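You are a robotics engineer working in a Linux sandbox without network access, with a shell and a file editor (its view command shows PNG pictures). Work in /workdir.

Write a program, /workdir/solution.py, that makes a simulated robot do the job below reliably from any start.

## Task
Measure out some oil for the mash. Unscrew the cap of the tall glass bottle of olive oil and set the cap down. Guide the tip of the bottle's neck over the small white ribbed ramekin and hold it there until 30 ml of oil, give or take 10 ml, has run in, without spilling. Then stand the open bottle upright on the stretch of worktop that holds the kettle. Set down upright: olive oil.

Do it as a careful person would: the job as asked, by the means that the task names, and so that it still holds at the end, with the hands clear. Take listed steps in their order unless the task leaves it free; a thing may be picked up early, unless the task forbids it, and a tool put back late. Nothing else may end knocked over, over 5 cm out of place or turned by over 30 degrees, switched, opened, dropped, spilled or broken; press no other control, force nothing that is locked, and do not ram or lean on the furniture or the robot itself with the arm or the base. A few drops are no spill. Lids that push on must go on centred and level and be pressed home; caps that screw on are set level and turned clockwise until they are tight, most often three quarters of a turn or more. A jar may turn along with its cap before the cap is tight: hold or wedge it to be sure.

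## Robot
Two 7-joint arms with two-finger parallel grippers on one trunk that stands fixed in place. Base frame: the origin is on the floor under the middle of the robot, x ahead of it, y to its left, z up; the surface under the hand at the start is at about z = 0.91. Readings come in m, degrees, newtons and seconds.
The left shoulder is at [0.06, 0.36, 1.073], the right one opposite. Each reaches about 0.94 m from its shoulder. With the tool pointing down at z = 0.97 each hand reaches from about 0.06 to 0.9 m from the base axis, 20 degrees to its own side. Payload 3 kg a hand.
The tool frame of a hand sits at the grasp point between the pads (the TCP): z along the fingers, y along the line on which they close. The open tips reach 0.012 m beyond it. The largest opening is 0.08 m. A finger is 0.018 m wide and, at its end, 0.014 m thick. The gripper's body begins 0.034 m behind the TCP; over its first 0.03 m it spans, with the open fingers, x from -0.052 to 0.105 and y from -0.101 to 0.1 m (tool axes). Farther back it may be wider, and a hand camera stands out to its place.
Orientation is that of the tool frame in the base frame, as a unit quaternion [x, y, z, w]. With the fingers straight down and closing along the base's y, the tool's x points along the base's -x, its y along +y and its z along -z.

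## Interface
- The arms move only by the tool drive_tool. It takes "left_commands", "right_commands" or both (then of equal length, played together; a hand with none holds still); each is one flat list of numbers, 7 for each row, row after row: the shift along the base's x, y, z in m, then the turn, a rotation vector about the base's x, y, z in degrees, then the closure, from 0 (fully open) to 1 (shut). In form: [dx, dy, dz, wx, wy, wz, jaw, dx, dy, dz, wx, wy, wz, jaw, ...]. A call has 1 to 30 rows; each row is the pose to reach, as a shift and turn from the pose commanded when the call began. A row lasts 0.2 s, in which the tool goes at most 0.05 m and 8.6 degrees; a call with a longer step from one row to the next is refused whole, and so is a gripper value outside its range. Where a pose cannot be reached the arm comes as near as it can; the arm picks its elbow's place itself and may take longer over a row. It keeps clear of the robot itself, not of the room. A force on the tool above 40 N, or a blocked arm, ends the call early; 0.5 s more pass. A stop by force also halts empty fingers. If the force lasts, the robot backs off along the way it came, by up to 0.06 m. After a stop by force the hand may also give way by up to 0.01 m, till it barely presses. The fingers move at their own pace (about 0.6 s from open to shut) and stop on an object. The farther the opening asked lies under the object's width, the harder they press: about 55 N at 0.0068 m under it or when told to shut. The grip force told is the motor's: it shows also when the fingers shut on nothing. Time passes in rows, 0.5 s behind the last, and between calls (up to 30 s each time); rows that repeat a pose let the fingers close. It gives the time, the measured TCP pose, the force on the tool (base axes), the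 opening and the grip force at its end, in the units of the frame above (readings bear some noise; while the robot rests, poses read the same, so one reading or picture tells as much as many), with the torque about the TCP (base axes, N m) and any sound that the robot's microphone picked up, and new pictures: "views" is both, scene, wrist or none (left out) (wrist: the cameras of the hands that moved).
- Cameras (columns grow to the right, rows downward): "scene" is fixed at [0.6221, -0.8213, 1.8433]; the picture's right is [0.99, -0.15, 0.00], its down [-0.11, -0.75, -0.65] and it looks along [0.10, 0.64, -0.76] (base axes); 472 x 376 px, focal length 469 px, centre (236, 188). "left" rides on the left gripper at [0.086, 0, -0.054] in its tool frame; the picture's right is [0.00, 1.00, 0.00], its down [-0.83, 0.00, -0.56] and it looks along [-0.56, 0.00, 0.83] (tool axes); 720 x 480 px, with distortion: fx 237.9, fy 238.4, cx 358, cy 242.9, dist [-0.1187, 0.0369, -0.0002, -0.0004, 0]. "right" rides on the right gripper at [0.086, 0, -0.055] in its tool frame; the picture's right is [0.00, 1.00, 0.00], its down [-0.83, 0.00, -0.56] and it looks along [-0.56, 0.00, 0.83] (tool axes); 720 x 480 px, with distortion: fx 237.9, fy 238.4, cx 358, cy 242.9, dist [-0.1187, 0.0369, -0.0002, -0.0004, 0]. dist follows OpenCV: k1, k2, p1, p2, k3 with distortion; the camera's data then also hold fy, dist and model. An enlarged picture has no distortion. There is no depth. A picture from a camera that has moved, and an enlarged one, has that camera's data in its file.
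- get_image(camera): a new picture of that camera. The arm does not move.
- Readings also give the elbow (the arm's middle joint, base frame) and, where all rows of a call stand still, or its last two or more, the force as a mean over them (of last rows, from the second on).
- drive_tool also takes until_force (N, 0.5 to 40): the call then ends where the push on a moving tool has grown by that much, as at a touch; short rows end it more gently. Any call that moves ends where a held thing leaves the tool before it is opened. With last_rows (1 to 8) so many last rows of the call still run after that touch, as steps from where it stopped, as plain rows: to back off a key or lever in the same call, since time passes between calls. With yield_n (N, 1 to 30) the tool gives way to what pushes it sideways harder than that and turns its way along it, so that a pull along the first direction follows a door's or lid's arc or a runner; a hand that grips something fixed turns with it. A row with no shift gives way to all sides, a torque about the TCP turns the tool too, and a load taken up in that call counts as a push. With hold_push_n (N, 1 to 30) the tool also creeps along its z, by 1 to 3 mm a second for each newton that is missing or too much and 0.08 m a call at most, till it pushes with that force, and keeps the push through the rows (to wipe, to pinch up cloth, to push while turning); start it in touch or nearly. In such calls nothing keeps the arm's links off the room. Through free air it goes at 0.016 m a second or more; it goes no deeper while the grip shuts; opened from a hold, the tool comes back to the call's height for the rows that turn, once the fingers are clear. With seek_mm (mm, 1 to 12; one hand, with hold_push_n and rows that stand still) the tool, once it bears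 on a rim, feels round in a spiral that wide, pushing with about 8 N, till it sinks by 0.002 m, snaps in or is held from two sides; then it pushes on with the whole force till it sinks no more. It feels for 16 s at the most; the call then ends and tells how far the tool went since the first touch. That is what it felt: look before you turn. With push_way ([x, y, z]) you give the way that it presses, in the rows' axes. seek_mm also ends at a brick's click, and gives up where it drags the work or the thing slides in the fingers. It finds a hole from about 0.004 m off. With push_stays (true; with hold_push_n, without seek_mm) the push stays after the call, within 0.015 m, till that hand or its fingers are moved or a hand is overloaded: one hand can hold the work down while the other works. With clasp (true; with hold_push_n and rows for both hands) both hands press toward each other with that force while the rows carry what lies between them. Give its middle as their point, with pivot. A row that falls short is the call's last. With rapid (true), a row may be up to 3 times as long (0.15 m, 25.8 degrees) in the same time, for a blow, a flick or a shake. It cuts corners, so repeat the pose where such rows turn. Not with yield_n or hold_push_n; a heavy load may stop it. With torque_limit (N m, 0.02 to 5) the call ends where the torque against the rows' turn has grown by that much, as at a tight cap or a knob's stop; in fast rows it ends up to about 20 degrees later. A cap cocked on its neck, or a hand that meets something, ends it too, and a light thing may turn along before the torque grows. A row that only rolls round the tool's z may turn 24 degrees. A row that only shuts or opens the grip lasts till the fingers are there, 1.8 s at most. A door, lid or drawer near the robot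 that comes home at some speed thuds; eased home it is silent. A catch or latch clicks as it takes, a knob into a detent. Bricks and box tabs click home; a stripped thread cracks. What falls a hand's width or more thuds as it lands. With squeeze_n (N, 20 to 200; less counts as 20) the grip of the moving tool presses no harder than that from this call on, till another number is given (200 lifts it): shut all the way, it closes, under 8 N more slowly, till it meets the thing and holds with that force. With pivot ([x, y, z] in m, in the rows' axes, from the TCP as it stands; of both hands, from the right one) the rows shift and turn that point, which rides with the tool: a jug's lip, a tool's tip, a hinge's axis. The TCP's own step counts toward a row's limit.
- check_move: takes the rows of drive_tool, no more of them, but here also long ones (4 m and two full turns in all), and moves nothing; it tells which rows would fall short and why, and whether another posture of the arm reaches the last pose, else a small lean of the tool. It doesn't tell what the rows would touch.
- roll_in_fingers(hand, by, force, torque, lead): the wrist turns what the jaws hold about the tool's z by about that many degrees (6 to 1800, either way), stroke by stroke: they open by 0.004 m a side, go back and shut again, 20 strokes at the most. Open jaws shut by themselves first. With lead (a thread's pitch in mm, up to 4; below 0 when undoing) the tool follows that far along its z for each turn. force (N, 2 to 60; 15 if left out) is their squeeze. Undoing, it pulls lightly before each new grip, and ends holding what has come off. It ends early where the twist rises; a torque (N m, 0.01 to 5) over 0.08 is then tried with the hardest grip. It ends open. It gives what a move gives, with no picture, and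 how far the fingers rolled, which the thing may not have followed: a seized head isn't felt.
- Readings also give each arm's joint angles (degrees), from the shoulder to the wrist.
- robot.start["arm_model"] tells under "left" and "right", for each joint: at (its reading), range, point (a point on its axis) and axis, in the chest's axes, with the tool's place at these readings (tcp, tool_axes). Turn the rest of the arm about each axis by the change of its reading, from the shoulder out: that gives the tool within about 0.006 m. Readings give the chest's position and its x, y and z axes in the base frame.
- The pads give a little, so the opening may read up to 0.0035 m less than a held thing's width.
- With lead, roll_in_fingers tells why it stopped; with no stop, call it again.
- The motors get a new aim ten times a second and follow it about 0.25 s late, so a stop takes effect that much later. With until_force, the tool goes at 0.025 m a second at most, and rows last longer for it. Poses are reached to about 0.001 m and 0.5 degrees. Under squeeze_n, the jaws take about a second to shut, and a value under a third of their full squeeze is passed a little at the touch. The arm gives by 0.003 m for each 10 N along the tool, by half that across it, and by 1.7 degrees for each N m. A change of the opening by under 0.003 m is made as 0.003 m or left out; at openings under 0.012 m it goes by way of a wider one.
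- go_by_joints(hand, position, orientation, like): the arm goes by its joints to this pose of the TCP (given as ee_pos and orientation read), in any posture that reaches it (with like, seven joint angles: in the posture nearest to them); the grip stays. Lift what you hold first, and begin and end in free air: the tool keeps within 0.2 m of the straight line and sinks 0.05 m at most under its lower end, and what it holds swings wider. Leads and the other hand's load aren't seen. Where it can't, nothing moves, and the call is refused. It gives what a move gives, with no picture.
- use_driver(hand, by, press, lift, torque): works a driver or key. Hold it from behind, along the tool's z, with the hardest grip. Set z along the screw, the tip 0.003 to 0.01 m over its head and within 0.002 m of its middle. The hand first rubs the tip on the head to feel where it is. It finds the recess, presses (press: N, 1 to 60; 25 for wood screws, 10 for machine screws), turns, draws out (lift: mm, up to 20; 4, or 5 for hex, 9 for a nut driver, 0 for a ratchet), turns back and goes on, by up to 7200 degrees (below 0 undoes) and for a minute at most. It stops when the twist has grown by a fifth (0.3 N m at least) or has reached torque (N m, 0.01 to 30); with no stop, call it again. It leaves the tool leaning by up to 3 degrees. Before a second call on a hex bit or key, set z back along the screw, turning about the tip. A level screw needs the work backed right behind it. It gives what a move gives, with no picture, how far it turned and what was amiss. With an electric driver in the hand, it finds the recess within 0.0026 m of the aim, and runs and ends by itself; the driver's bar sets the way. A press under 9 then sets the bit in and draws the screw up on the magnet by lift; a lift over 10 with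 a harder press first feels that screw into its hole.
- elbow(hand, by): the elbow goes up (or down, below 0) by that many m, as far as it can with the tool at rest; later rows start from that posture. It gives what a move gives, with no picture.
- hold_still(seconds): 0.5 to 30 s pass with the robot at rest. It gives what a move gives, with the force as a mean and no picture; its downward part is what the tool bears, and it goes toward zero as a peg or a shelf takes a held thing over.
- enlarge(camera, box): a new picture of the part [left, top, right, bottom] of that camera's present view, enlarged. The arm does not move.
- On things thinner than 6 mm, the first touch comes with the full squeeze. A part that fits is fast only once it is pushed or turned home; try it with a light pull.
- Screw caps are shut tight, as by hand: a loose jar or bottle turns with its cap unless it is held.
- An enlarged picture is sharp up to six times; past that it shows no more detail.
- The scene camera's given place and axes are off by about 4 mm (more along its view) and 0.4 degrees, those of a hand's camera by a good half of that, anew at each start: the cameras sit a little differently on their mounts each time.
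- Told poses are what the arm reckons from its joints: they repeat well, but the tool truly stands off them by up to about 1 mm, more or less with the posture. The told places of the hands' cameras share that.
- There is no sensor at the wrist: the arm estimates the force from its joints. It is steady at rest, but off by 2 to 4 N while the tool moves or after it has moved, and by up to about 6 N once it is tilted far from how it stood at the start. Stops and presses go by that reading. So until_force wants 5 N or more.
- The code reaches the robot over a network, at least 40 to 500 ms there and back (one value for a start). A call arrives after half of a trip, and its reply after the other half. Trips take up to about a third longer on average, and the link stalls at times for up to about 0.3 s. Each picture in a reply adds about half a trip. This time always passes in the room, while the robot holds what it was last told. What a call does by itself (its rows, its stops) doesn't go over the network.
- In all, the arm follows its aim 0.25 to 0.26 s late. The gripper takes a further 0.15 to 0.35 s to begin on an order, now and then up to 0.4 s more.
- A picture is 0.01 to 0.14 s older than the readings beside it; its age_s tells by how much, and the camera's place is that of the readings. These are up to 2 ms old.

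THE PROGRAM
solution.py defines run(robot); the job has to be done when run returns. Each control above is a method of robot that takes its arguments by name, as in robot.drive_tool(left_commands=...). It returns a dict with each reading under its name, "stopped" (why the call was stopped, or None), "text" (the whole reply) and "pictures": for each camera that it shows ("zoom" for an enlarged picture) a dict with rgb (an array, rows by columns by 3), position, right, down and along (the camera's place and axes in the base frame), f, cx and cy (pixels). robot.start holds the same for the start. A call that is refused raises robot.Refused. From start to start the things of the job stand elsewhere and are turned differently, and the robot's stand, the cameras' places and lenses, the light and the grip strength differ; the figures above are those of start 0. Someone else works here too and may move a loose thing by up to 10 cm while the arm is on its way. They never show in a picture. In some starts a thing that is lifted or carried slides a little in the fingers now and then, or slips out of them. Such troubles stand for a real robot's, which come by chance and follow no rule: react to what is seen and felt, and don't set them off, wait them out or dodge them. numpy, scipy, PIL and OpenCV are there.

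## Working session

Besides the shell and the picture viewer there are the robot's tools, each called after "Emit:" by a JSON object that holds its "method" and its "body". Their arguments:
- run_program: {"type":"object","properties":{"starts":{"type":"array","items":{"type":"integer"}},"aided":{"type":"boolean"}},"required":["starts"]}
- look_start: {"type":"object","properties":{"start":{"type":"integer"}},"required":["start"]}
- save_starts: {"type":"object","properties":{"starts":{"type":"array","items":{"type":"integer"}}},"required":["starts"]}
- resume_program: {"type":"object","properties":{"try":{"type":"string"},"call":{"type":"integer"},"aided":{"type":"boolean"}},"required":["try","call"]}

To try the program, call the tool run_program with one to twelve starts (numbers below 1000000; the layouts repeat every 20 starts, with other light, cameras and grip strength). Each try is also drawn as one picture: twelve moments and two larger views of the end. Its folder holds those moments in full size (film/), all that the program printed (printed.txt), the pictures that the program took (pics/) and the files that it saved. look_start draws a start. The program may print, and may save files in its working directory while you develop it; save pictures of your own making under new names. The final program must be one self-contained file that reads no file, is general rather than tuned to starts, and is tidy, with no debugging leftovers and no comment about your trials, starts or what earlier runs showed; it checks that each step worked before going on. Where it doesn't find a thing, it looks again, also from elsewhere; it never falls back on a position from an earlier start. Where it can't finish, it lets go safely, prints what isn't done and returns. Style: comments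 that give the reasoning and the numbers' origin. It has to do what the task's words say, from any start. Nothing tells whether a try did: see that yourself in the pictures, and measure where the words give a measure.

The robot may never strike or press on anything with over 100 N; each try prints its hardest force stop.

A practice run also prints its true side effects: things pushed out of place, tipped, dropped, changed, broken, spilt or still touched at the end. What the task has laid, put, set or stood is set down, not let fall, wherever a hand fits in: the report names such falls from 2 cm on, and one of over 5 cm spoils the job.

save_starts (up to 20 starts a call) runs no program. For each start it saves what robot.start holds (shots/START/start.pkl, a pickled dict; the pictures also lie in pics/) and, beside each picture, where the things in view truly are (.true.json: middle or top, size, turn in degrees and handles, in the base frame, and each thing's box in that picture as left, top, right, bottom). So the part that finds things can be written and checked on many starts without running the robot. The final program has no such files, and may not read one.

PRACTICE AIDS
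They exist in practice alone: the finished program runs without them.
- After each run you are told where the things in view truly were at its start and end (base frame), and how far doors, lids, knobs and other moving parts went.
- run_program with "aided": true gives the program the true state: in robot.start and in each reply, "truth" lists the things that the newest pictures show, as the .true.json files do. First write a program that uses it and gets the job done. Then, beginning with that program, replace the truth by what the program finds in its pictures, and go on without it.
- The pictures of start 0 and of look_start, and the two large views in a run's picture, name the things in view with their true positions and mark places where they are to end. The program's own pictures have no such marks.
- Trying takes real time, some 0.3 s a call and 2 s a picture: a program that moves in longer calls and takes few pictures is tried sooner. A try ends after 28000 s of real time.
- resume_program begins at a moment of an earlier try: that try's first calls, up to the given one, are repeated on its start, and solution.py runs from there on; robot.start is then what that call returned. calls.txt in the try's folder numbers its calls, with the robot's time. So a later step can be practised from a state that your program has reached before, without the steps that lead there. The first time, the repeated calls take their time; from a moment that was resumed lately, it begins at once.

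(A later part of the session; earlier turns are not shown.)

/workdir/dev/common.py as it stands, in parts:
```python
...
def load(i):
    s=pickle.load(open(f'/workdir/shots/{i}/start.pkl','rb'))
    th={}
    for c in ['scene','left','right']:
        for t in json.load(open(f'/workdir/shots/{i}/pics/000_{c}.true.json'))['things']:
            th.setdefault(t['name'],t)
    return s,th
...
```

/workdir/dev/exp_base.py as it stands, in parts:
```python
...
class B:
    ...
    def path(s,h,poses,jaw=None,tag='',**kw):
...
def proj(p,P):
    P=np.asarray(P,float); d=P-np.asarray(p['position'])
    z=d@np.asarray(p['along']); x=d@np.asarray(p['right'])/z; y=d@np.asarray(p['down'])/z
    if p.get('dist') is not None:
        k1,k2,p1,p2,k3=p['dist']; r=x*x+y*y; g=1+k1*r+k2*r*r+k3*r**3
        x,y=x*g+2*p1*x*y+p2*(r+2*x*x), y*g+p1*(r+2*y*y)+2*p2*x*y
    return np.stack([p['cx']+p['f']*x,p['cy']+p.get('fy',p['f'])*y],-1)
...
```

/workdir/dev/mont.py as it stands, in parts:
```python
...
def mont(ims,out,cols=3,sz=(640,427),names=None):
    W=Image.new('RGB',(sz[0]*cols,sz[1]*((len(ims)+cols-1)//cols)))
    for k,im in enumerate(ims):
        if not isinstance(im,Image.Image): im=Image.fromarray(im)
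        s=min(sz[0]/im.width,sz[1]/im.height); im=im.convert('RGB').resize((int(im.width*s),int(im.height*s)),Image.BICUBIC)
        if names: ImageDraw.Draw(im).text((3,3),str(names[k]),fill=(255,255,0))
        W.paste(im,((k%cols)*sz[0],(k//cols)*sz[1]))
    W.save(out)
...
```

View /workdir/dev/a.png

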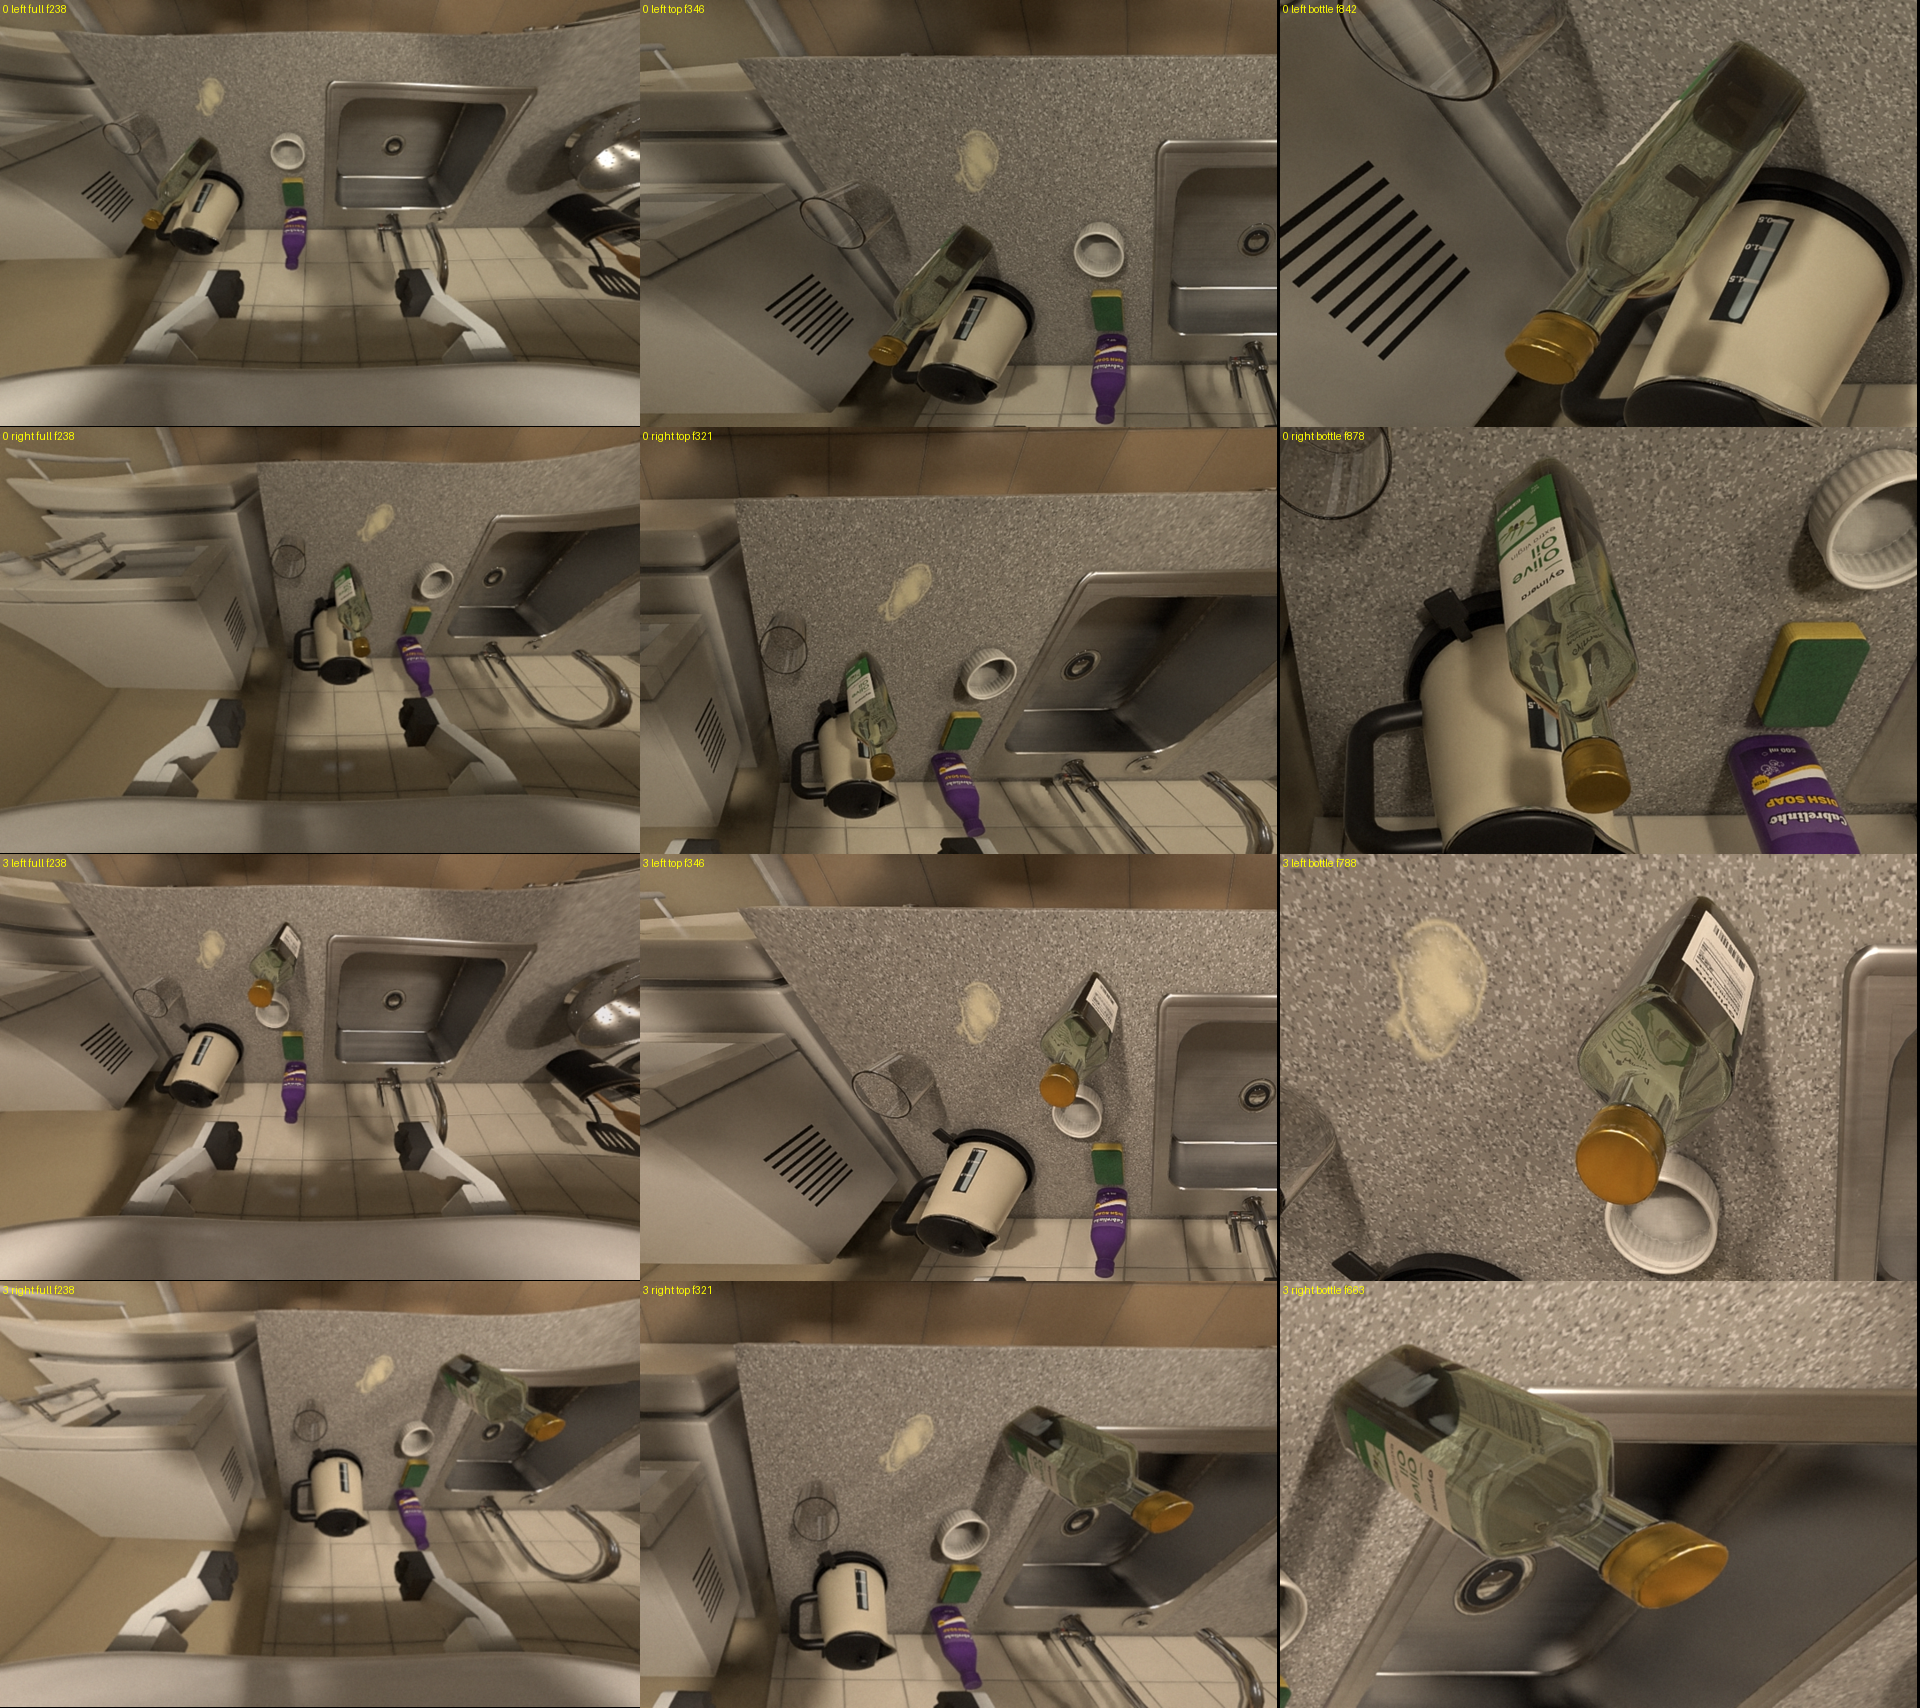

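```bash
cd /workdir; cat > dev/lay.py <<'E'
import pickle,sys,json; sys.path.insert(0,'/workdir/dev')
from common import *
def survey(i):
    return pickle.load(open(f'/workdir/runs/{"009" if i<10 else "010"}_start{i}/pics.pkl','rb'))
def truth(i):
    s,th=load(i)
    for n,c,p,t,st in survey(i):
        for x in t: th.setdefault(x['name'],x)
    return s,th
if __name__=='__main__':
  for i in range(20):
    s,th=truth(i)
    if i==0:
        for k,v in th.items(): print(k,v)
    g=lambda n:th[n].get('centre',th[n].get('top'))[:2] if n in th else None
    print(i,'w',g('right kitchen unit worktop')[1],'B',g('olive oil bottle'),th['olive oil bottle']['yaw']%90,'R',g('ramekin'),'T',g('tumbler'),'K',g('kettle base'),'L',np.round(s['left_ee_pos'],2),np.round(s['right_ee_pos'],2))
E
python dev/lay.py; python - <<'E'
import pickle
s=pickle.load(open('/workdir/shots/0/start.pkl','rb'))
print(s.keys()); print(s['arm_model']); print(s['text'][-1500:])
E
```

```text
olive oil bottle {'name': 'olive oil bottle', 'centre': [0.734, -0.205, 1.054], 'size': [0.062, 0.062, 0.288], 'yaw': -48.0, 'tilt': 0, 'foot_top_z': [0.91, 1.198], 'box': [226, 163, 262, 252]}
ramekin {'name': 'ramekin', 'centre': [0.737, 0.039, 0.933], 'size': [0.09, 0.088, 0.046], 'yaw': 50.0, 'tilt': 0, 'foot_top_z': [0.91, 0.956], 'box': [213, 142, 245, 177]}
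right kitchen unit worktop {'name': 'right kitchen unit worktop', 'top': [0.788, -0.149, 0.91], 'size': [0.515, 0.596], 'yaw': -90.0}
lid {'name': 'lid', 'centre': [0.734, -0.205, 1.191], 'size': [0.033, 0.033, 0.02], 'yaw': -48.0, 'tilt': 0, 'foot_top_z': [1.181, 1.201], 'box': [237, 148, 253, 168]}
kettle lid {'name': 'kettle lid', 'centre': [0.898, -0.226, 1.125], 'handles': [[0.898, -0.21, 1.148]], 'moves': 'turns', 'axis': [1.0, 0.0, 0.0], 'pivot': [0.898, -0.284, 1.125], 'now': -0.0, 'shut_open': [0.0, 82.0], 'box': [296, 160, 355, 204]}
tumbler {'name': 'tumbler', 'centre': [0.657, -0.35, 0.956], 'size': [0.08, 0.078, 0.092], 'yaw': 180.0, 'tilt': 0, 'foot_top_z': [0.91, 1.002], 'box': [197, 261, 236, 314]}
0 w -0.149 B [0.734, -0.205] 42.0 R [0.737, 0.039] T [0.657, -0.35] K None L [0.41 0.06 1.4 ] [ 0.55 -0.3   1.36]
1 w -0.199 B [0.605, -0.04] 18.0 R [0.696, -0.24] T [0.744, -0.4] K None L [0.32 0.09 1.43] [ 0.55 -0.43  1.33]
2 w -0.199 B [0.738, -0.226] 42.0 R [0.581, -0.098] T None K None L [0.41 0.06 1.37] [ 0.42 -0.38  1.39]
3 w -0.149 B [0.579, 0.043] 38.0 R [0.754, -0.005] T None K None L [0.43 0.22 1.39] [ 0.44 -0.21  1.4 ]
4 w -0.099 B [0.721, -0.234] 44.0 R [0.602, -0.127] T [0.607, -0.3] K None L [0.34 0.03 1.42] [ 0.5  -0.36  1.34]
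5 w -0.099 B [0.642, -0.133] 17.0 R [0.765, 0.094] T None K None L [0.38 0.15 1.43] [ 0.51 -0.28  1.39]
6 w -0.149 B [0.668, -0.253] 82.0 R [0.566, 0.074] T None K None L [0.34 0.02 1.41] [ 0.45 -0.37  1.43]
7 w -0.149 B [0.664, -0.147] 60.0 R [0.532, -0.103] T [0.563, -0.35] K None L [0.4  0.08 1.41] [ 0.47 -0.36  1.35]
8 w -0.149 B [0.503, -0.121] 5.0 R [0.69, 0.055] T [0.578, -0.35] K None L [0.33 0.05 1.43] [ 0.51 -0.31  1.38]
9 w -0.099 B [0.632, 0.14] 78.0 R [0.527, -0.144] T None K None L [0.49 0.2  1.38] [ 0.47 -0.13  1.38]
10 w -0.099 B [0.617, -0.077] 72.0 R [0.673, 0.059] T [0.535, -0.3] K None L [0.47 0.13 1.37] [ 0.54 -0.23  1.34]
11 w -0.149 B [0.59, -0.092] 23.0 R [0.736, -0.029] T None K None L [0.39 0.13 1.43] [ 0.42 -0.23  1.39]
12 w -0.099 B [0.657, -0.22] 70.0 R [0.628, -0.032] T None K None L [0.4  0.11 1.4 ] [ 0.39 -0.29  1.43]
13 w -0.199 B [0.768, -0.089] 65.0 R [0.658, -0.119] T None K None L [0.55 0.19 1.34] [ 0.42 -0.3   1.41]
14 w -0.199 B [0.66, -0.126] 16.0 R [0.674, -0.263] T None K None L [0.4  0.09 1.41] [ 0.49 -0.3   1.39]
15 w -0.149 B [0.632, -0.059] 86.0 R [0.758, 0.042] T None K None L [0.33 0.08 1.44] [ 0.44 -0.2   1.39]
16 w -0.199 B [0.75, -0.087] 89.0 R [0.61, -0.106] T None K None L [0.46 0.14 1.39] [ 0.43 -0.22  1.41]
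17 w -0.199 B [0.807, -0.098] 88.0 R [0.713, -0.216] T None K None L [0.4  0.1  1.39] [ 0.41 -0.25  1.39]
18 w -0.149 B [0.722, -0.193] 47.0 R [0.652, 0.066] T None K None L [0.48 0.1  1.36] [ 0.38 -0.3   1.43]
19 w -0.199 B [0.646, -0.335] 63.0 R [0.645, -0.088] T None K None L [0.34 0.01 1.38] [ 0.46 -0.45  1.39]
dict_keys(['stopped', 'text', 'time', 'left_ee_pos', 'left_orientation', 'left_ft_force', 'left_moment', 'left_finger_gap', 'left_finger_force', 'left_joint angles', 'left_elbow', 'right_ee_pos', 'right_orientation', 'right_ft_force', 'right_moment', 'right_finger_gap', 'right_finger_force', 'right_joint angles', 'right_elbow', 'chest position', 'chest axes', 'pictures', 'arm_model'])
{'left': {'at': [30.39, -8.0, 9.46, 78.56, 1.33, 109.31, 40.18], 'range': [[-164.0, 164.0], [-99.0, 99.0], [-164.0, 164.0], [6.0, 174.0], [-164.0, 164.0], [-33.0, 179.0], [-209.0, 119.0]], 'point': [[0.06, 0.36, 0.0], [0.06, 0.36, 0.0], [0.0221, 0.3822, 0.3129], [0.0847, 0.3298, 0.3242], [0.3393, 0.1119, 0.5292], [0.3393, 0.1119, 0.5292], [0.4066, 0.0551, 0.4222]], 'axis': [[0.0, 0.0, -1.0], [0.5058, 0.8626, 0.0], [0.12, -0.0704, -0.9903], [0.6394, 0.7685, 0.0229], [-0.7205, 0.6093, -0.3309], [0.6455, 0.7638, 0.001], [-0.0008, -0.0006, 1.0]], 'slides': [False, False, False, False, False, False, False], 'tcp': [0.4067, 0.0552, 0.3222], 'tool_axes': [[-1.0, 0.0004, -0.0008], [0.0004, 1.0, 0.0006], [0.0008, 0.0006, -1.0]]}, 'right': {'at': [5.46, -4.84, 1.52, 80.71, 0.11, 104.13, 6.99], 'range': [[-164.0, 164.0], [-99.0, 99.0], [-164.0, 164.0], [6.0, 174.0], [-164.0, 164.0], [-33.0, 179.0], [-209.0, 119.0]], 'point': [[0.06, -0.36, 0.0], [0.06, -0.36, 0.0], [0.0335, -0.3625, 0.3149], [0.1151, -0.3525, 0.3218], [0.4647, -0.3094, 0.4955], [0.4647, -0.3094, 0.4955], [0.552, -0.2987, 0.3885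]], 'axis': [[0.0, 0.0, 1.0], [-0.0951, 0.9955, 0.0], [-0.0839, -0.008, 0.9964], [-0.1214, 0.9926, -0.0022], [0.9625, 0.1183, 0.244], [-0.1219, 0.9925, -0.0003], [0.0, -0.0003, -1.0]], 'slides': [False, False, False, False, False, False, False], 'tcp': [0.552, -0.2987, 0.2885], 'tool_axes': [[-1.0, -0.0002, 0.0], [-0.0002, 1.0, -0.0003], [0.0, -0.0003, -1.0]]}}
time: 0.0
left_ee_pos: [0.4066, 0.055, 1.3952]
left_orientation: [0.0, 1.0, 0.0, 0.0]
left_ft_force: [0.0, 0.0, 0.0]
left_moment: [0.0, 0.0, 0.0]
left_finger_gap: 0.08
left_finger_force: 0.2
left_joint angles: [30.4, -8.0, 9.5, 78.6, 1.3, 109.3, 40.2]
left_elbow: [0.0851, 0.3298, 1.3971]
right_ee_pos: [0.5522, -0.2988, 1.3617]
right_orientation: [0.0, 1.0, 0.0, 0.0]
right_ft_force: [0.0, 0.0, 0.0]
right_moment: [0.0, 0.0, 0.0]
right_finger_gap: 0.08
right_finger_force: 0.1
right_joint angles: [5.5, -4.8, 1.5, 80.7, 0.1, 104.1, 7.0]
right_elbow: [0.115, -0.3529, 1.3948]
chest position: [-0.0001, -0.0001, 1.0731]
chest axes: [[1.0, -0.0004, 0.0], [0.0004, 1.0, 0.0], [0.0, 0.0, 1.0]]
```

```bash
cd /workdir; ls runs/008_start5 runs/008_start5/film runs/008_start5/pics | head -60; cut -c1-260 runs/008_start5/printed.txt | head -50; head -c 1500 runs/008_start5/calls.txt
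```

```text
runs/008_start5:
calls.txt
film
film.png
pics
printed.txt
solution.py

runs/008_start5/film:
00_0s.png
01_12s.png
02_30s.png
03_42s.png
04_59s.png
05_71s.png
06_87s.png
07_98s.png
08_119s.png
09_134s.png
10_158s.png
11_175s.png

runs/008_start5/pics:
015_left.json
015_left.png
019_left.json
019_left.png
021_left.json
021_left.png
024_left.json
024_left.png
026_left.json
026_left.png
028_left.json
028_left.png
031_left.json
031_left.png
033_left.json
033_left.png
035_left.json
035_left.png
038_left.json
038_left.png
040_left.json
040_left.png
042_left.json
042_left.png
045_left.json
045_left.png
047_left.json
047_left.png
049_left.json
049_left.png
052_left.json
052_left.png
057_left.json
057_left.png
059_left.json
059_left.png
062_left.json
 t 16.6 right [0.3998, -0.3497, 1.3803] F [1.5, 2.1, -0.1] M [-0.19, 0.07, 0.01] gap 0.0799 0.0 q [4.2, -30.1, -1.6, 101.7, -0.7, 108.3, 2.6] stop None
 t 18.6 left [0.6395, -0.1244, 1.0602] F [1.0, -1.5, -5.8] M [-0.31, -0.28, -0.48] gap 0.0616 49.3 q [-18.7, 49.6, 66.9, 100.3, 109.3, 25.4, 18.6] stop None
IH lift 18.6 [ 0.0068 -0.0001  0.008 ] tilt 0 0.0 [0.923, 1.211] 0.0616 49.3 [1.0, -1.5, -5.8]
 t 21.2 left [0.6499, -0.0293, 1.0595] F [0.9, -1.9, -4.8] M [-0.26, -0.17, -0.26] gap 0.0616 48.6 q [-32.6, 45.2, 67.1, 109.2, 88.5, 37.6, 36.0] stop None
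IH upright 21.2 [0.0075 0.0004 0.0088] tilt 0 0.2 [0.923, 1.211] 0.0616 48.6 [0.9, -1.9, -4.8]
 t 23.3 left [0.5904, -0.0305, 1.0605] F [0.7, -1.1, -4.7] M [-0.33, -0.1, -0.27] gap 0.0616 49.3 q [-39.6, 40.8, 73.7, 119.8, 97.8, 37.4, 28.8] stop None
IH upright 23.3 [ 0.0065 -0.0002  0.0077] tilt 1 0.4 [0.923, 1.212] 0.0616 49.3 [0.7, -1.1, -4.7]
 t 25.4 left [0.65, -0.0304, 1.0601] F [0.1, -1.1, -4.8] M [-0.46, -0.27, -0.14] gap 0.0616 48.9 q [-32.3, 44.9, 66.7, 109.2, 89.1, 38.1, 36.1] stop None
IH upright 25.4 [0.0069 0.0003 0.0077] tilt 0 0.2 [0.923, 1.211] 0.0616 48.9 [0.1, -1.1, -4.8]
 t 27.6 left [0.5905, -0.0295, 1.0601] F [0.8, -0.3, -5.1] M [-0.24, -0.2, -0.18] gap 0.0616 49.3 q [-39.9, 41.0, 74.0, 119.9, 97.4, 37.0, 28.3] stop None
IH upright 27.6 [0.007  0.001  0.0084] tilt 0 0.4 [0.923, 1.212] 0.0616 49.3 [0.8, -0.3, -5.1]
 t 29.7 left [0.6496, -0.0305, 1.0592] F [0.2, -1.1, -4.9] M [-0.18, -0.39, -0.36] gap 0.0616 49.0 q [-32.5, 45.4, 67.1, 109.3, 89.7, 37.5, 34.9] stop None
IH upright 29.7 [ 0.0068 -0.0001  0.0077] tilt 0 0.4 [0.922, 1.21] 0.0616 49.0 [0.2, -1.1, -4.9]
 t 31.7 left [0.5903, -0.0295, 1.0602] F [1.9, -2.1, -4.8] M [-0.34, -0.28, -0.45] gap 0.0616 49.4 q [-39.7, 40.6, 73.5, 119.9, 97.7, 37.8, 28.6] stop None
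solution.py:57: RuntimeWarning: invalid value encountered in arccos
  print('IH',tag,b.st['time'],(R.T@(np.array(t['centre'])-p)).round(4),'tilt',t['tilt'],round(np.degrees(np.arccos(R[2,0])),1),t['foot_top_z'],b.st['left_finger_gap'],b.st['left_finger_force'],b.st['left_ft_force'])
IH upright 31.7 [0.0068 0.0008 0.0085] tilt 0 nan [0.923, 1.212] 0.0616 49.4 [1.9, -2.1, -4.8]
 t 33.7 left [0.6495, -0.0314, 1.0601] F [0.0, -0.6, -4.2] M [-0.29, -0.32, -0.18] gap 0.0616 49.0 q [-32.1, 44.7, 66.5, 109.1, 89.3, 38.0, 36.0] stop None
IH upright 33.7 [ 0.0069 -0.0002  0.0077] tilt 0 0.0 [0.923, 1.211] 0.0616 49.0 [0.0, -0.6, -4.2]
 t 35.8 left [0.5906, -0.0287, 1.0601] F [0.8, -1.6, -4.1] M [-0.2, -0.17, -0.26] gap 0.0616 48.9 q [-39.9, 41.0, 73.8, 120.0, 97.4, 37.5, 28.5] stop None
IH upright 35.8 [0.0069 0.001  0.0082] tilt 0 0.1 [0.923, 1.211] 0.0616 48.9 [0.8, -1.6, -4.1]
 t 37.8 left [0.6493, -0.0304, 1.0599] F [1.9, -0.7, -5.0] M [-0.48, -0.26, -0.39] gap 0.0616 49.1 q [-32.4, 44.9, 66.8, 109.2, 89.1, 37.8, 36.0] stop None
IH upright 37.8 [ 0.0071 -0.0004  0.0078] tilt 0 0.0 [0.922, 1.211] 0.0616 49.1 [1.9, -0.7, -5.0]
 t 39.8 left [0.5906, -0.03, 1.0601] F [1.0, -0.4, -4.7] M [-0.22, -0.18, -0.46] gap 0.0616 48.7 q [-39.8, 41.1, 74.0, 119.9, 97.7, 37.1, 28.3] stop None
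IH upright 39.8 [0.0019 0.0002 0.0091] tilt 0 nan [0.917, 1.206] 0.0616 48.7 [1.0, -0.4, -4.7]
 t 41.9 left [0.6495, -0.0309, 1.0599] F [1.1, -1.5, -5.3] M [-0.49, -0.32, -0.4] gap 0.0616 49.3 q [-32.4, 45.0, 67.0, 109.3, 89.2, 37.5, 35.9] stop None
IH upright 41.9 [ 0.0011 -0.0001  0.0082] tilt 0 0.1 [0.917, 1.205] 0.0616 49.3 [1.1, -1.5, -5.3]
 t 43.9 left [0.5907, -0.0285, 1.0598] F [1.6, -1.1, -4.1] M [-0.11, -0.45, -0.56] gap 0.0616 49.3 q [-40.1, 41.3, 74.1, 120.0, 97.5, 37.1, 28.3] stop None
IH upright 43.9 [0.0012 0.0002 0.0086] tilt 0 nan [0.917, 1.206] 0.0616 49.3 [1.6, -1.1, -4.1]
 t 45.9 left [0.6487, -0.0313, 1.0599] F [0.2, -1.8, -4.8] M [-0.13, -0.08, -0.39] gap 0.0616 49.5 q [-32.4, 45.1, 67.1, 109.3, 88.9, 37.4, 36.1] stop None
IH upright 45.9 [ 0.0021 -0.0009  0.008 ] tilt 1 0.1 [0.917, 1.206] 0.0616 49.5 [0.2, -1.8, -4.8]
 t 48.0 left [0.5907, -0.0292, 1.0601] F [0.6, -0.7, -4.1] M [-0.35, -0.25, -0.38] gap 0.0616 49.1 q [-39.7, 40.5, 73.6, 119.9, 97.5, 37.6, 28.9] stop None
IH upright 48.0 [0.0019 0.0002 0.0089] tilt 1 0.3 [0.918, 1.206] 0.0616 49.1 [0.6, -0.7, -4.1]
 t 49.6 left [0.6197, -0.0006, 1.1006] F [-0.5, -1.0, -5.0] M [-0.4, -0.25, -0.22] gap 0.0616 48.9 q [-40.7, 38.6, 69.8, 113.3, 77.2, 49.4, 48.2] stop None
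 t 54.1 left [0.6206, -0.0196, 1.08] F [0.3, -1.2, -5.3] M [-0.23, 0.1, -0.35] gap 0.0616 49.1 q [-40.0, 48.7, 74.0, 112.3, 71.2, 41.2, -42.5] stop None
 t 55.6 left [0.6396, -0.0201, 1.0394] F [0.3, -0.4, -5.4] M [-0.36, -0.09, -0.3] gap 0.0616 49.5 q [-35.6, 53.0, 69.0, 108.6, 68.8, 41.3, -44.3] stop None
IH A 55.6 [0.0026 0.0004 0.0089] tilt 90 90.0 [1.008, 1.07] 0.0616 49.5 [0.3, -0.4, -5.4]
 t 57.5 left [0.6004, -0.0201, 1.0402] F [1.7, -1.7, -3.5] M [-0.1, -0.27, -0.62] gap 0.0616 49.1 q [-40.2, 51.2, 73.0, 116.0, 73.0, 39.7, -48.9] stop None
IH A 57.5 [0.0024 0.0002 0.0089] tilt 90 90.3 [1.008, 1.071] 0.0616 49.1 [1.7, -1.7, -3.5]
 t 59.3 left [0.6402, -0.0202, 1.0407] F [0.2, -0.2, -5.1] M [-0.44, 0.03, -0.32] gap 0.0616 49.3 q [-35.5, 52.8, 68.9, 108.5, 68.9, 41.6, -44.2] stop None
IH A 59.3 [0.0022 0.0007 0.0088] tilt 90 90.0 [1.009, 1.071] 0.0616 49.3 [0.2, -0.2, -5.1]
 t 61.2 left [0.5998, -0.0192, 1.0396] F [1.4, -0.7, -6.2] M [-0.39, -0.17, -0.43] gap 0.0616 48.5 q [-40.3, 51.2, 72.9, 116.2, 73.4, 40.0, -48.7] stop None
IH A 61.2 [0.0018 0.0007 0.0088] tilt 90 89.6 [1.007, 1.071] 0.0616 48.5 [1.4, -0.7, -6.2]
 t 63.0 left [0.64, -0.0208, 1.0398] F [-0.5, -1.0, -4.7] M [-0.27, -0.14, -0.28] gap 0.0616 49.5 q [-35.4, 52.9, 68.8, 108.5, 69.4, 41.4, -44.8] stop None
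IH A 63.0 [0.002  0.0008 0.0082] tilt 90 90.1 [1.008, 1.07] 0.0616 49.5 [-0.5, -1.0, -4.7]
 t 65.0 left [0.5999, -0.0193, 1.0401] F [0.6, -1.4, -4.2] M [-0.35, -0.13, -0.22] gap 0.0616 49.2 q [-40.2, 50.7, 72.8, 116.2, 73.6, 39.9, -48.9] stop None
IH A 65.0 [0.0029 0.0001 0.0087] tilt 90 90.0 [1.009, 1.071] 0.0616 49.2 [0.6, -1.4, -4.2]
 t 66.9 left [0.6407, -0.0201, 1.0398] F [0.4, -0.5, -5.6] M [-0.55, -0.1, -0.34] gap 0.0616 48.7 q [-35.3, 52.8, 68.6, 108.4, 69.5, 41.8, -44.7] stop None
IH A 66.9 [0.0027 0.0008 0.0089] tilt 90 90.1 [1.008, 1.07] 0.0616 48.7 [0.4, -0.5, -5.6]
 t 68.7 left [0.6001, -0.0198, 1.04] F [1.5, -0.9, -5.2] M [-0.36, -0.26, -0.41] gap 0.0616 49.5 q [-40.1, 50.7, 72.7, 116.1, 73.9, 40.1, -49.1] stop None
1 2.0 s drive_tool
2 2.3 s get_image
3 2.6 s enlarge
4 6.0 s go_by_joints
5 7.5 s drive_tool
6 7.7 s get_image
7 8.0 s get_image
8 9.7 s drive_tool
9 9.9 s get_image
10 11.5 s drive_tool
11 13.3 s drive_tool
12 13.6 s get_image
13 16.6 s drive_tool
14 18.6 s drive_tool
15 18.8 s get_image
16 21.2 s drive_tool
17 21.5 s get_image
18 23.3 s drive_tool
19 23.5 s get_image
20 25.4 s drive_tool
21 25.6 s get_image
22 27.6 s drive_tool
23 27.8 s get_image
24 29.7 s drive_tool
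25 29.9 s get_image
26 31.7 s drive_tool
27 31.9 s get_image
28 33.7 s drive_tool
29 33.9 s get_image
30 35.8 s drive_tool
31 36.0 s get_image
32 37.8 s drive_tool
33 38.0 s get_image
34 39.8 s drive_tool
35 40.0 s get_image
36 41.9 s drive_tool
37 42.1 s get_image
38 43.9 s drive_tool
39 44.1 s get_image
40 45.9 s drive_tool
41 46.1 s get_image
42 48.0 s drive_tool
43 48.2 s get_image
44 49.6 s drive_tool
45 54.1 s drive_tool
46 55.6 s drive_tool
47 55.8 s get_image
48 57.5 s drive_tool
49 57.7 s get_image
50 59.3 s drive_tool
51 59.5 s get_image
52 61.2 s drive_tool
53 61.4 s get_image
54 63.0 s drive_tool
55 63.3 s get_image
56 65.0 s drive_tool
57 65.2 s get_image
58 66.9 s drive_tool
59 67.1 s get_image
60 68.7 s drive_tool
61 68.9 s get_image
62 70.6 s drive_tool
63 70.8 s get_image
64 72.4 s drive_tool
65 72.6 s get_image
66 74.3 s drive_tool
67 74.5 s get_image
68 76.1 s drive_tool
69 76.3 s get_image
70 77.9 s drive_tool
71 78.2 s get_image
72 79.8 s drive_tool
73 80.0 s get_image
74 81.6 s drive_tool
```

View /workdir/runs/008_start5/film.png

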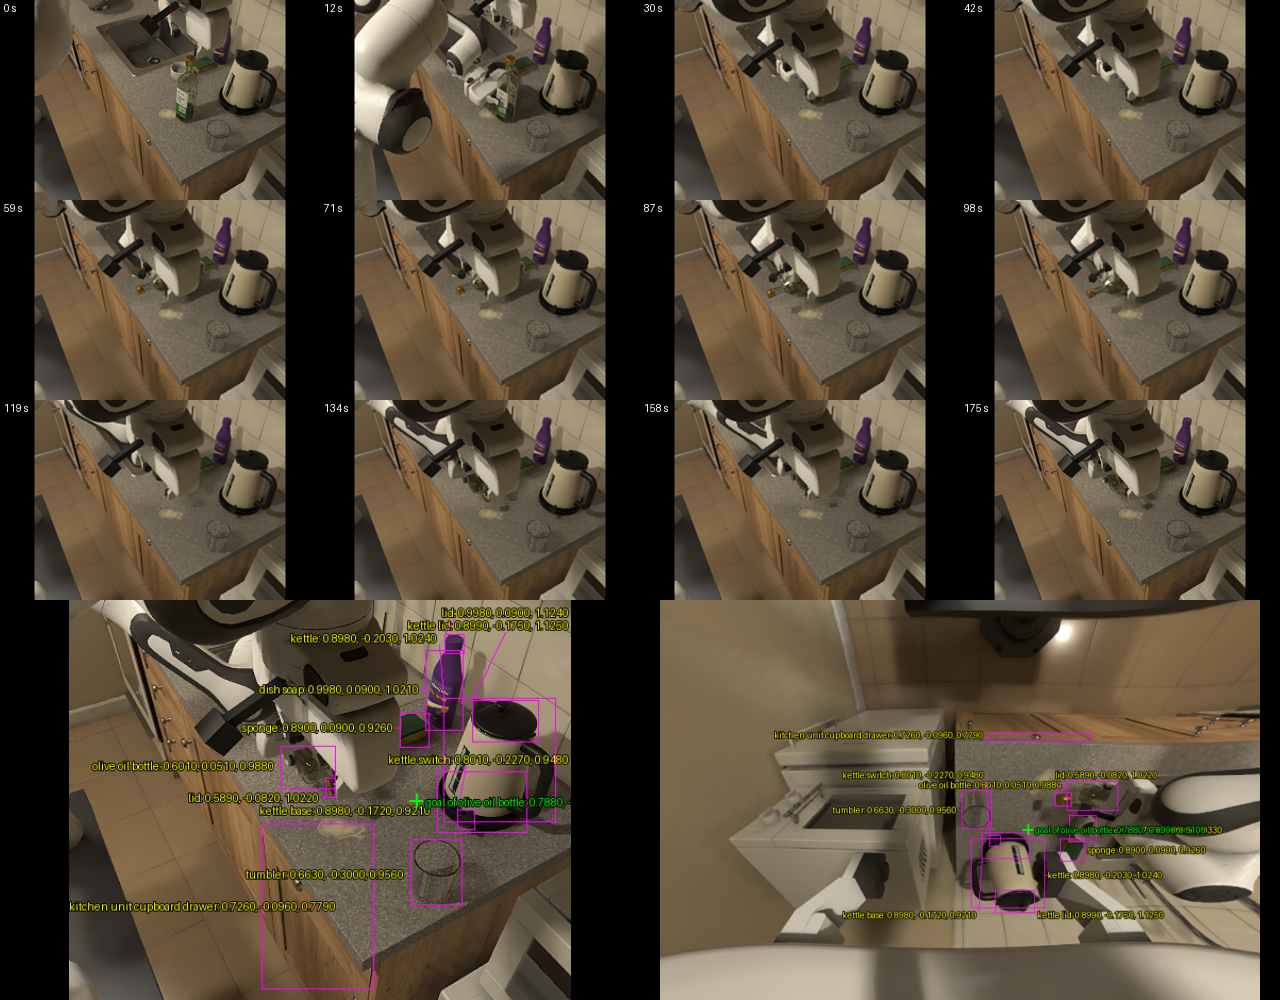

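```bash
cd /workdir; cat > /tmp/t.py <<'E'
import re,sys,glob; sys.path.insert(0,'dev')
from common import *; from kin import *
np.set_printoptions(suppress=True,precision=1,linewidth=200)
s,_=load(5)
K={h:Kin(s,h) for h in ('left','right')}
def track(k,q,p1,R1,n=30,W=np.ones(7)):
    p0,R0=[a[0] for a in k.fk(q)[:2]]; rv=Rot.from_matrix(R1@R0.T).as_rotvec(); q=q.copy()
    for i in list(range(1,n+1))+[n]:
        p=p0+(p1-p0)*i/n; R=Rot.from_rotvec(rv*i/n).as_matrix()@R0
        t,Rt,P,A=[a[0] for a in k.fk(q)]
        e=np.r_[p-t,Rot.from_matrix(R@Rt.T).as_rotvec()]
        J=np.c_[np.cross(A,t-P),A].T
        q=q+W*(J.T@np.linalg.solve((J*W)@J.T+1e-5*np.eye(6),e))
    return q
for f in sorted(glob.glob('runs/00[2-8]*/printed.txt')):
    last={}
    for l in open(f):
        m=re.match(r'(\S*) t ([\d.]+) (left|right) .* q \[(.*?)\] stop (.*)',l)
        if not m: continue
        h=m[3]; q=np.radians(eval('['+m[4]+']'))
        if h in last and m[1] not in('joints','roll') and np.abs(q-last[h]).max()>np.radians(20):
            k=K[h]; p1,R1=[a[0] for a in k.fk(q)[:2]]
            qp=track(k,last[h],p1,R1)
            print(f[5:8],m[1],h,np.degrees(last[h]),'d',np.degrees(q-last[h]),'err',np.degrees(qp-q))
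        last[h]=q
E
python /tmp/t.py
```

```text
003 capover right [   1.6   13.7   23.5   76.7   -5.1   90.2 -155.2] d [-52.   73.5 115.5  25.9 -66.7  45.9 -53.8] err [  42.9 -103.1 -127.5    8.1   75.3  -51.2  -58.2]
004 capover right [   1.6   13.7   23.5   76.7   -5.1   90.2 -155.2] d [-11.1 -29.7 -10.1  34.1   8.5  -5.4  67.8] err [-0.9 -0.1  0.7 -0.   0.2  0.  -0.2]
004 capover right [ -9.5 -16.   13.4 110.8   3.4  84.8 -87.4] d [-11.7  -1.6  10.2   5.9   3.4  -5.1  87.5] err [ 0.9  0.1 -0.7  0.  -0.2 -0.   0.2]
004 capdown right [-21.2 -17.6  23.6 116.7   6.8  79.7   0.1] d [  1.5  15.6   2.3  24.9  -5.5 -39.8   5.5] err [-1.9 -0.   1.9 -0.   0.1  0.  -0.1]
004 up right [-19.7   1.1  25.7 142.3  -0.8  36.5   6.6] d [  2.1 -17.4  -5.7 -33.5   6.1  50.3  -5.4] err [-2.2 -0.2  1.8 -0.   0.6  0.1 -0.5]
004 carry left [-18.3  50.4  66.3 100.2 109.1  25.6  18.4] d [-16.2  -8.    2.6  16.6 -24.2  17.8  18.6] err [-0.1  0.2  0.2  0.  -0.2 -0.2  0. ]
004 tilt left [-53.4  37.2  67.8 122.5  73.8  59.3  43. ] d [ 4.9 -1.6 -6.1 -1.9  0.5  2.5 59.2] err [-0.1  0.1  0.2  0.  -0.1 -0.1  0. ]
004 watch right [-17.6 -16.3  20.  108.8   5.3  86.8   1.2] d [ 31.8  64.    9.6 -84.1 -17.5  15.7 -43.6] err [-2.7 -3.2  1.9  6.9  0.1 -3.1  0.6]
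005 capover right [   1.6   13.8   23.5   76.7   -5.1   90.2 -155.2] d [-11.2 -29.8 -10.3  34.1   8.9  -5.3  67.8] err [-0.9 -0.1  0.8 -0.   0.2  0.  -0.2]
005 capover right [ -9.6 -16.   13.2 110.8   3.8  84.9 -87.4] d [-11.6  -1.7  10.4   6.1   3.4  -5.5  87.2] err [ 0.9  0.1 -0.8  0.  -0.3 -0.   0.2]
005 capdown right [-21.2 -17.7  23.6 116.9   7.2  79.4  -0.2] d [  1.4  16.9   2.3  24.9  -6.5 -40.4   6.2] err [-2.  -0.   2.  -0.   0.1  0.  -0. ]
005 up right [-19.2  -5.1  25.4 140.3   2.8  44.1   4.1] d [  1.7 -11.5  -5.5 -31.2   2.8  42.5  -3. ] err [-1.9 -0.2  1.5 -0.   0.5  0.1 -0.4]
005 carry left [-32.   44.2  68.  111.8  92.4  36.8  32.8] d [-25.1 -21.5  -6.8   4.  -37.5  32.7  26.6] err [-0.2  0.1  0.2  0.  -0.1 -0.1  0.1]
005 tilt left [-57.1  22.7  61.2 115.8  54.9  69.5  59.4] d [ 34.1  18.4 -26.3 -39.7 -46.6  -0.8  27.2] err [-0.9  0.4  1.4  0.  -1.1 -0.1  0.6]
005 watch right [-17.5 -16.6  19.9 109.1   5.6  86.6   1.1] d [ 22.9  43.4  13.4 -42.3 -13.3 -20.4 -16.9] err [-1.1  0.3  1.7 -0.  -1.   0.1  0.5]
006  right [   1.5   14.3   23.8   75.9   -5.6   90.8 -155.3] d [-11.2 -30.5 -10.3  35.    9.3  -6.   67.9] err [-0.9 -0.1  0.8 -0.   0.2  0.  -0.2]
006  right [ -9.7 -16.2  13.5 110.9   3.7  84.8 -87.4] d [-11.3  -1.4  10.    6.    3.3  -5.2  87.1] err [ 0.5  0.1 -0.4  0.  -0.1 -0.   0.1]
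006  right [-21.  -17.6  23.5 116.9   7.   79.6  -0.3] d [  1.4  16.8   2.2  25.   -6.2 -41.1   5.9] err [-2. -0.  2. -0.  0.  0. -0.]
007 carry left [-18.3  51.1  66.  100.3 109.2  26.3  17.4] d [-21.3  -7.7   5.   16.7  -7.3   8.9   6.4] err [-0.   0.1  0.1 -0.  -0.  -0.1 -0. ]
007 carry left [-39.6  43.4  71.  117.  101.9  35.2  23.8] d [-11.3  -3.8  -4.3   2.7 -25.6  18.6  18.6] err [-0.2  0.3  0.3  0.  -0.2 -0.3  0.1]
007 carry left [-50.9  39.6  66.7 119.7  76.3  53.8  42.4] d [ -5.5 -13.3  -5.3  -5.3 -23.8  13.5  17.7] err [ 0.3 -0.2 -0.3 -0.   0.2  0.2 -0.1]
007 tilt left [-56.4  26.3  61.4 114.4  52.5  67.3  60.1] d [ 34.   15.1 -25.6 -39.2 -44.5   1.8  27.6] err [-0.8  0.4  1.2  0.  -0.9 -0.1  0.5]
007 watch right [-19.6 -16.7  21.6 108.9   6.2  86.7   0.7] d [ 26.3  44.7  13.5 -40.7 -21.5 -23.2  -1.8] err [-1.4  0.5  2.2 -0.1 -1.4  0.2  0.6]
008  left [-18.7  49.6  66.9 100.3 109.3  25.4  18.6] d [-13.9  -4.4   0.2   8.9 -20.8  12.2  17.4] err [ 0.3 -0.5 -0.6 -0.   0.4  0.5 -0. ]
008  left [-39.7  40.5  73.6 119.9  97.5  37.6  28.9] d [ -1.   -1.9  -3.8  -6.6 -20.3  11.8  19.3] err [-0.  0.  0.  0. -0. -0.  0.]
008  left [-40.7  38.6  69.8 113.3  77.2  49.4  48.2] d [  0.7  10.1   4.2  -1.   -6.   -8.2 -90.7] err [ 0.4 -1.  -0.8 -0.1  1.   0.8 -0.3]
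008  left [-40.4  50.9  73.3 116.4  73.8  39.2 -49.3] d [ -0.4 -11.9  -3.4  -3.1   3.7  10.3  97.1] err [-0.4  0.7  0.7  0.  -0.6 -0.6  0.1]
008  left [-40.8  39.   69.9 113.3  77.5  49.5  47.8] d [ 49.7 -21.3 -47.3 -15.1 -84.6  15.9  70.6] err [-12.7   2.4  14.8  -0.2  -5.8   0.7   3.7]
```

```bash
cd /workdir; cat > /tmp/t.py <<'E'
import sys; sys.path.insert(0,'dev')
from lay import *; from mont import mont
out={k:[] for k in range(4)}
for i in range(20):
    s,th=truth(i); b=th['olive oil bottle']; c=np.array(b['centre'][:2])
    for n,cam,p,t,st in survey(i):
        if n!='bottle': continue
        for k in range(4):
            a=np.radians(b['yaw']+90*k); nn=np.array([np.cos(a),np.sin(a),0]); tt=np.array([-np.sin(a),np.cos(a),0])
            o=np.r_[c,0.91]+0.031*nn
            v=p['position']-(o+[0,0,.1]); v/=np.linalg.norm(v)
            U,Z=np.meshgrid(np.arange(-.04,.04,.0005),np.arange(.22,-.005,-.0005))
            uv=proj(p,o+U[...,None]*tt+Z[...,None]*[0,0,1]).astype(np.float32)
            im=cv2.remap(p['rgb'],uv[...,0],uv[...,1],cv2.INTER_LINEAR)
            for z in np.arange(0,.22,.02): cv2.line(im,(0,int((.22-z)/.0005)),(8,int((.22-z)/.0005)),(255,0,0))
            for u in (-.03,-.02,-.01,0,.01,.02,.03): cv2.line(im,(int((u+.04)/.0005),440),(int((u+.04)/.0005),449),(255,0,0))
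            out[k].append((v@nn,i,cam,im))
ims=[];ns=[]
for k in range(4):
    for d,i,cam,im in sorted(out[k],key=lambda x:-x[0])[:6]: ims.append(im); ns.append(f'{k} s{i}{cam[0]} {d:.2f}')
mont(ims,'dev/a.png',12,(160,450),ns)
E
python /tmp/t.py
```

```text
(no output)
```

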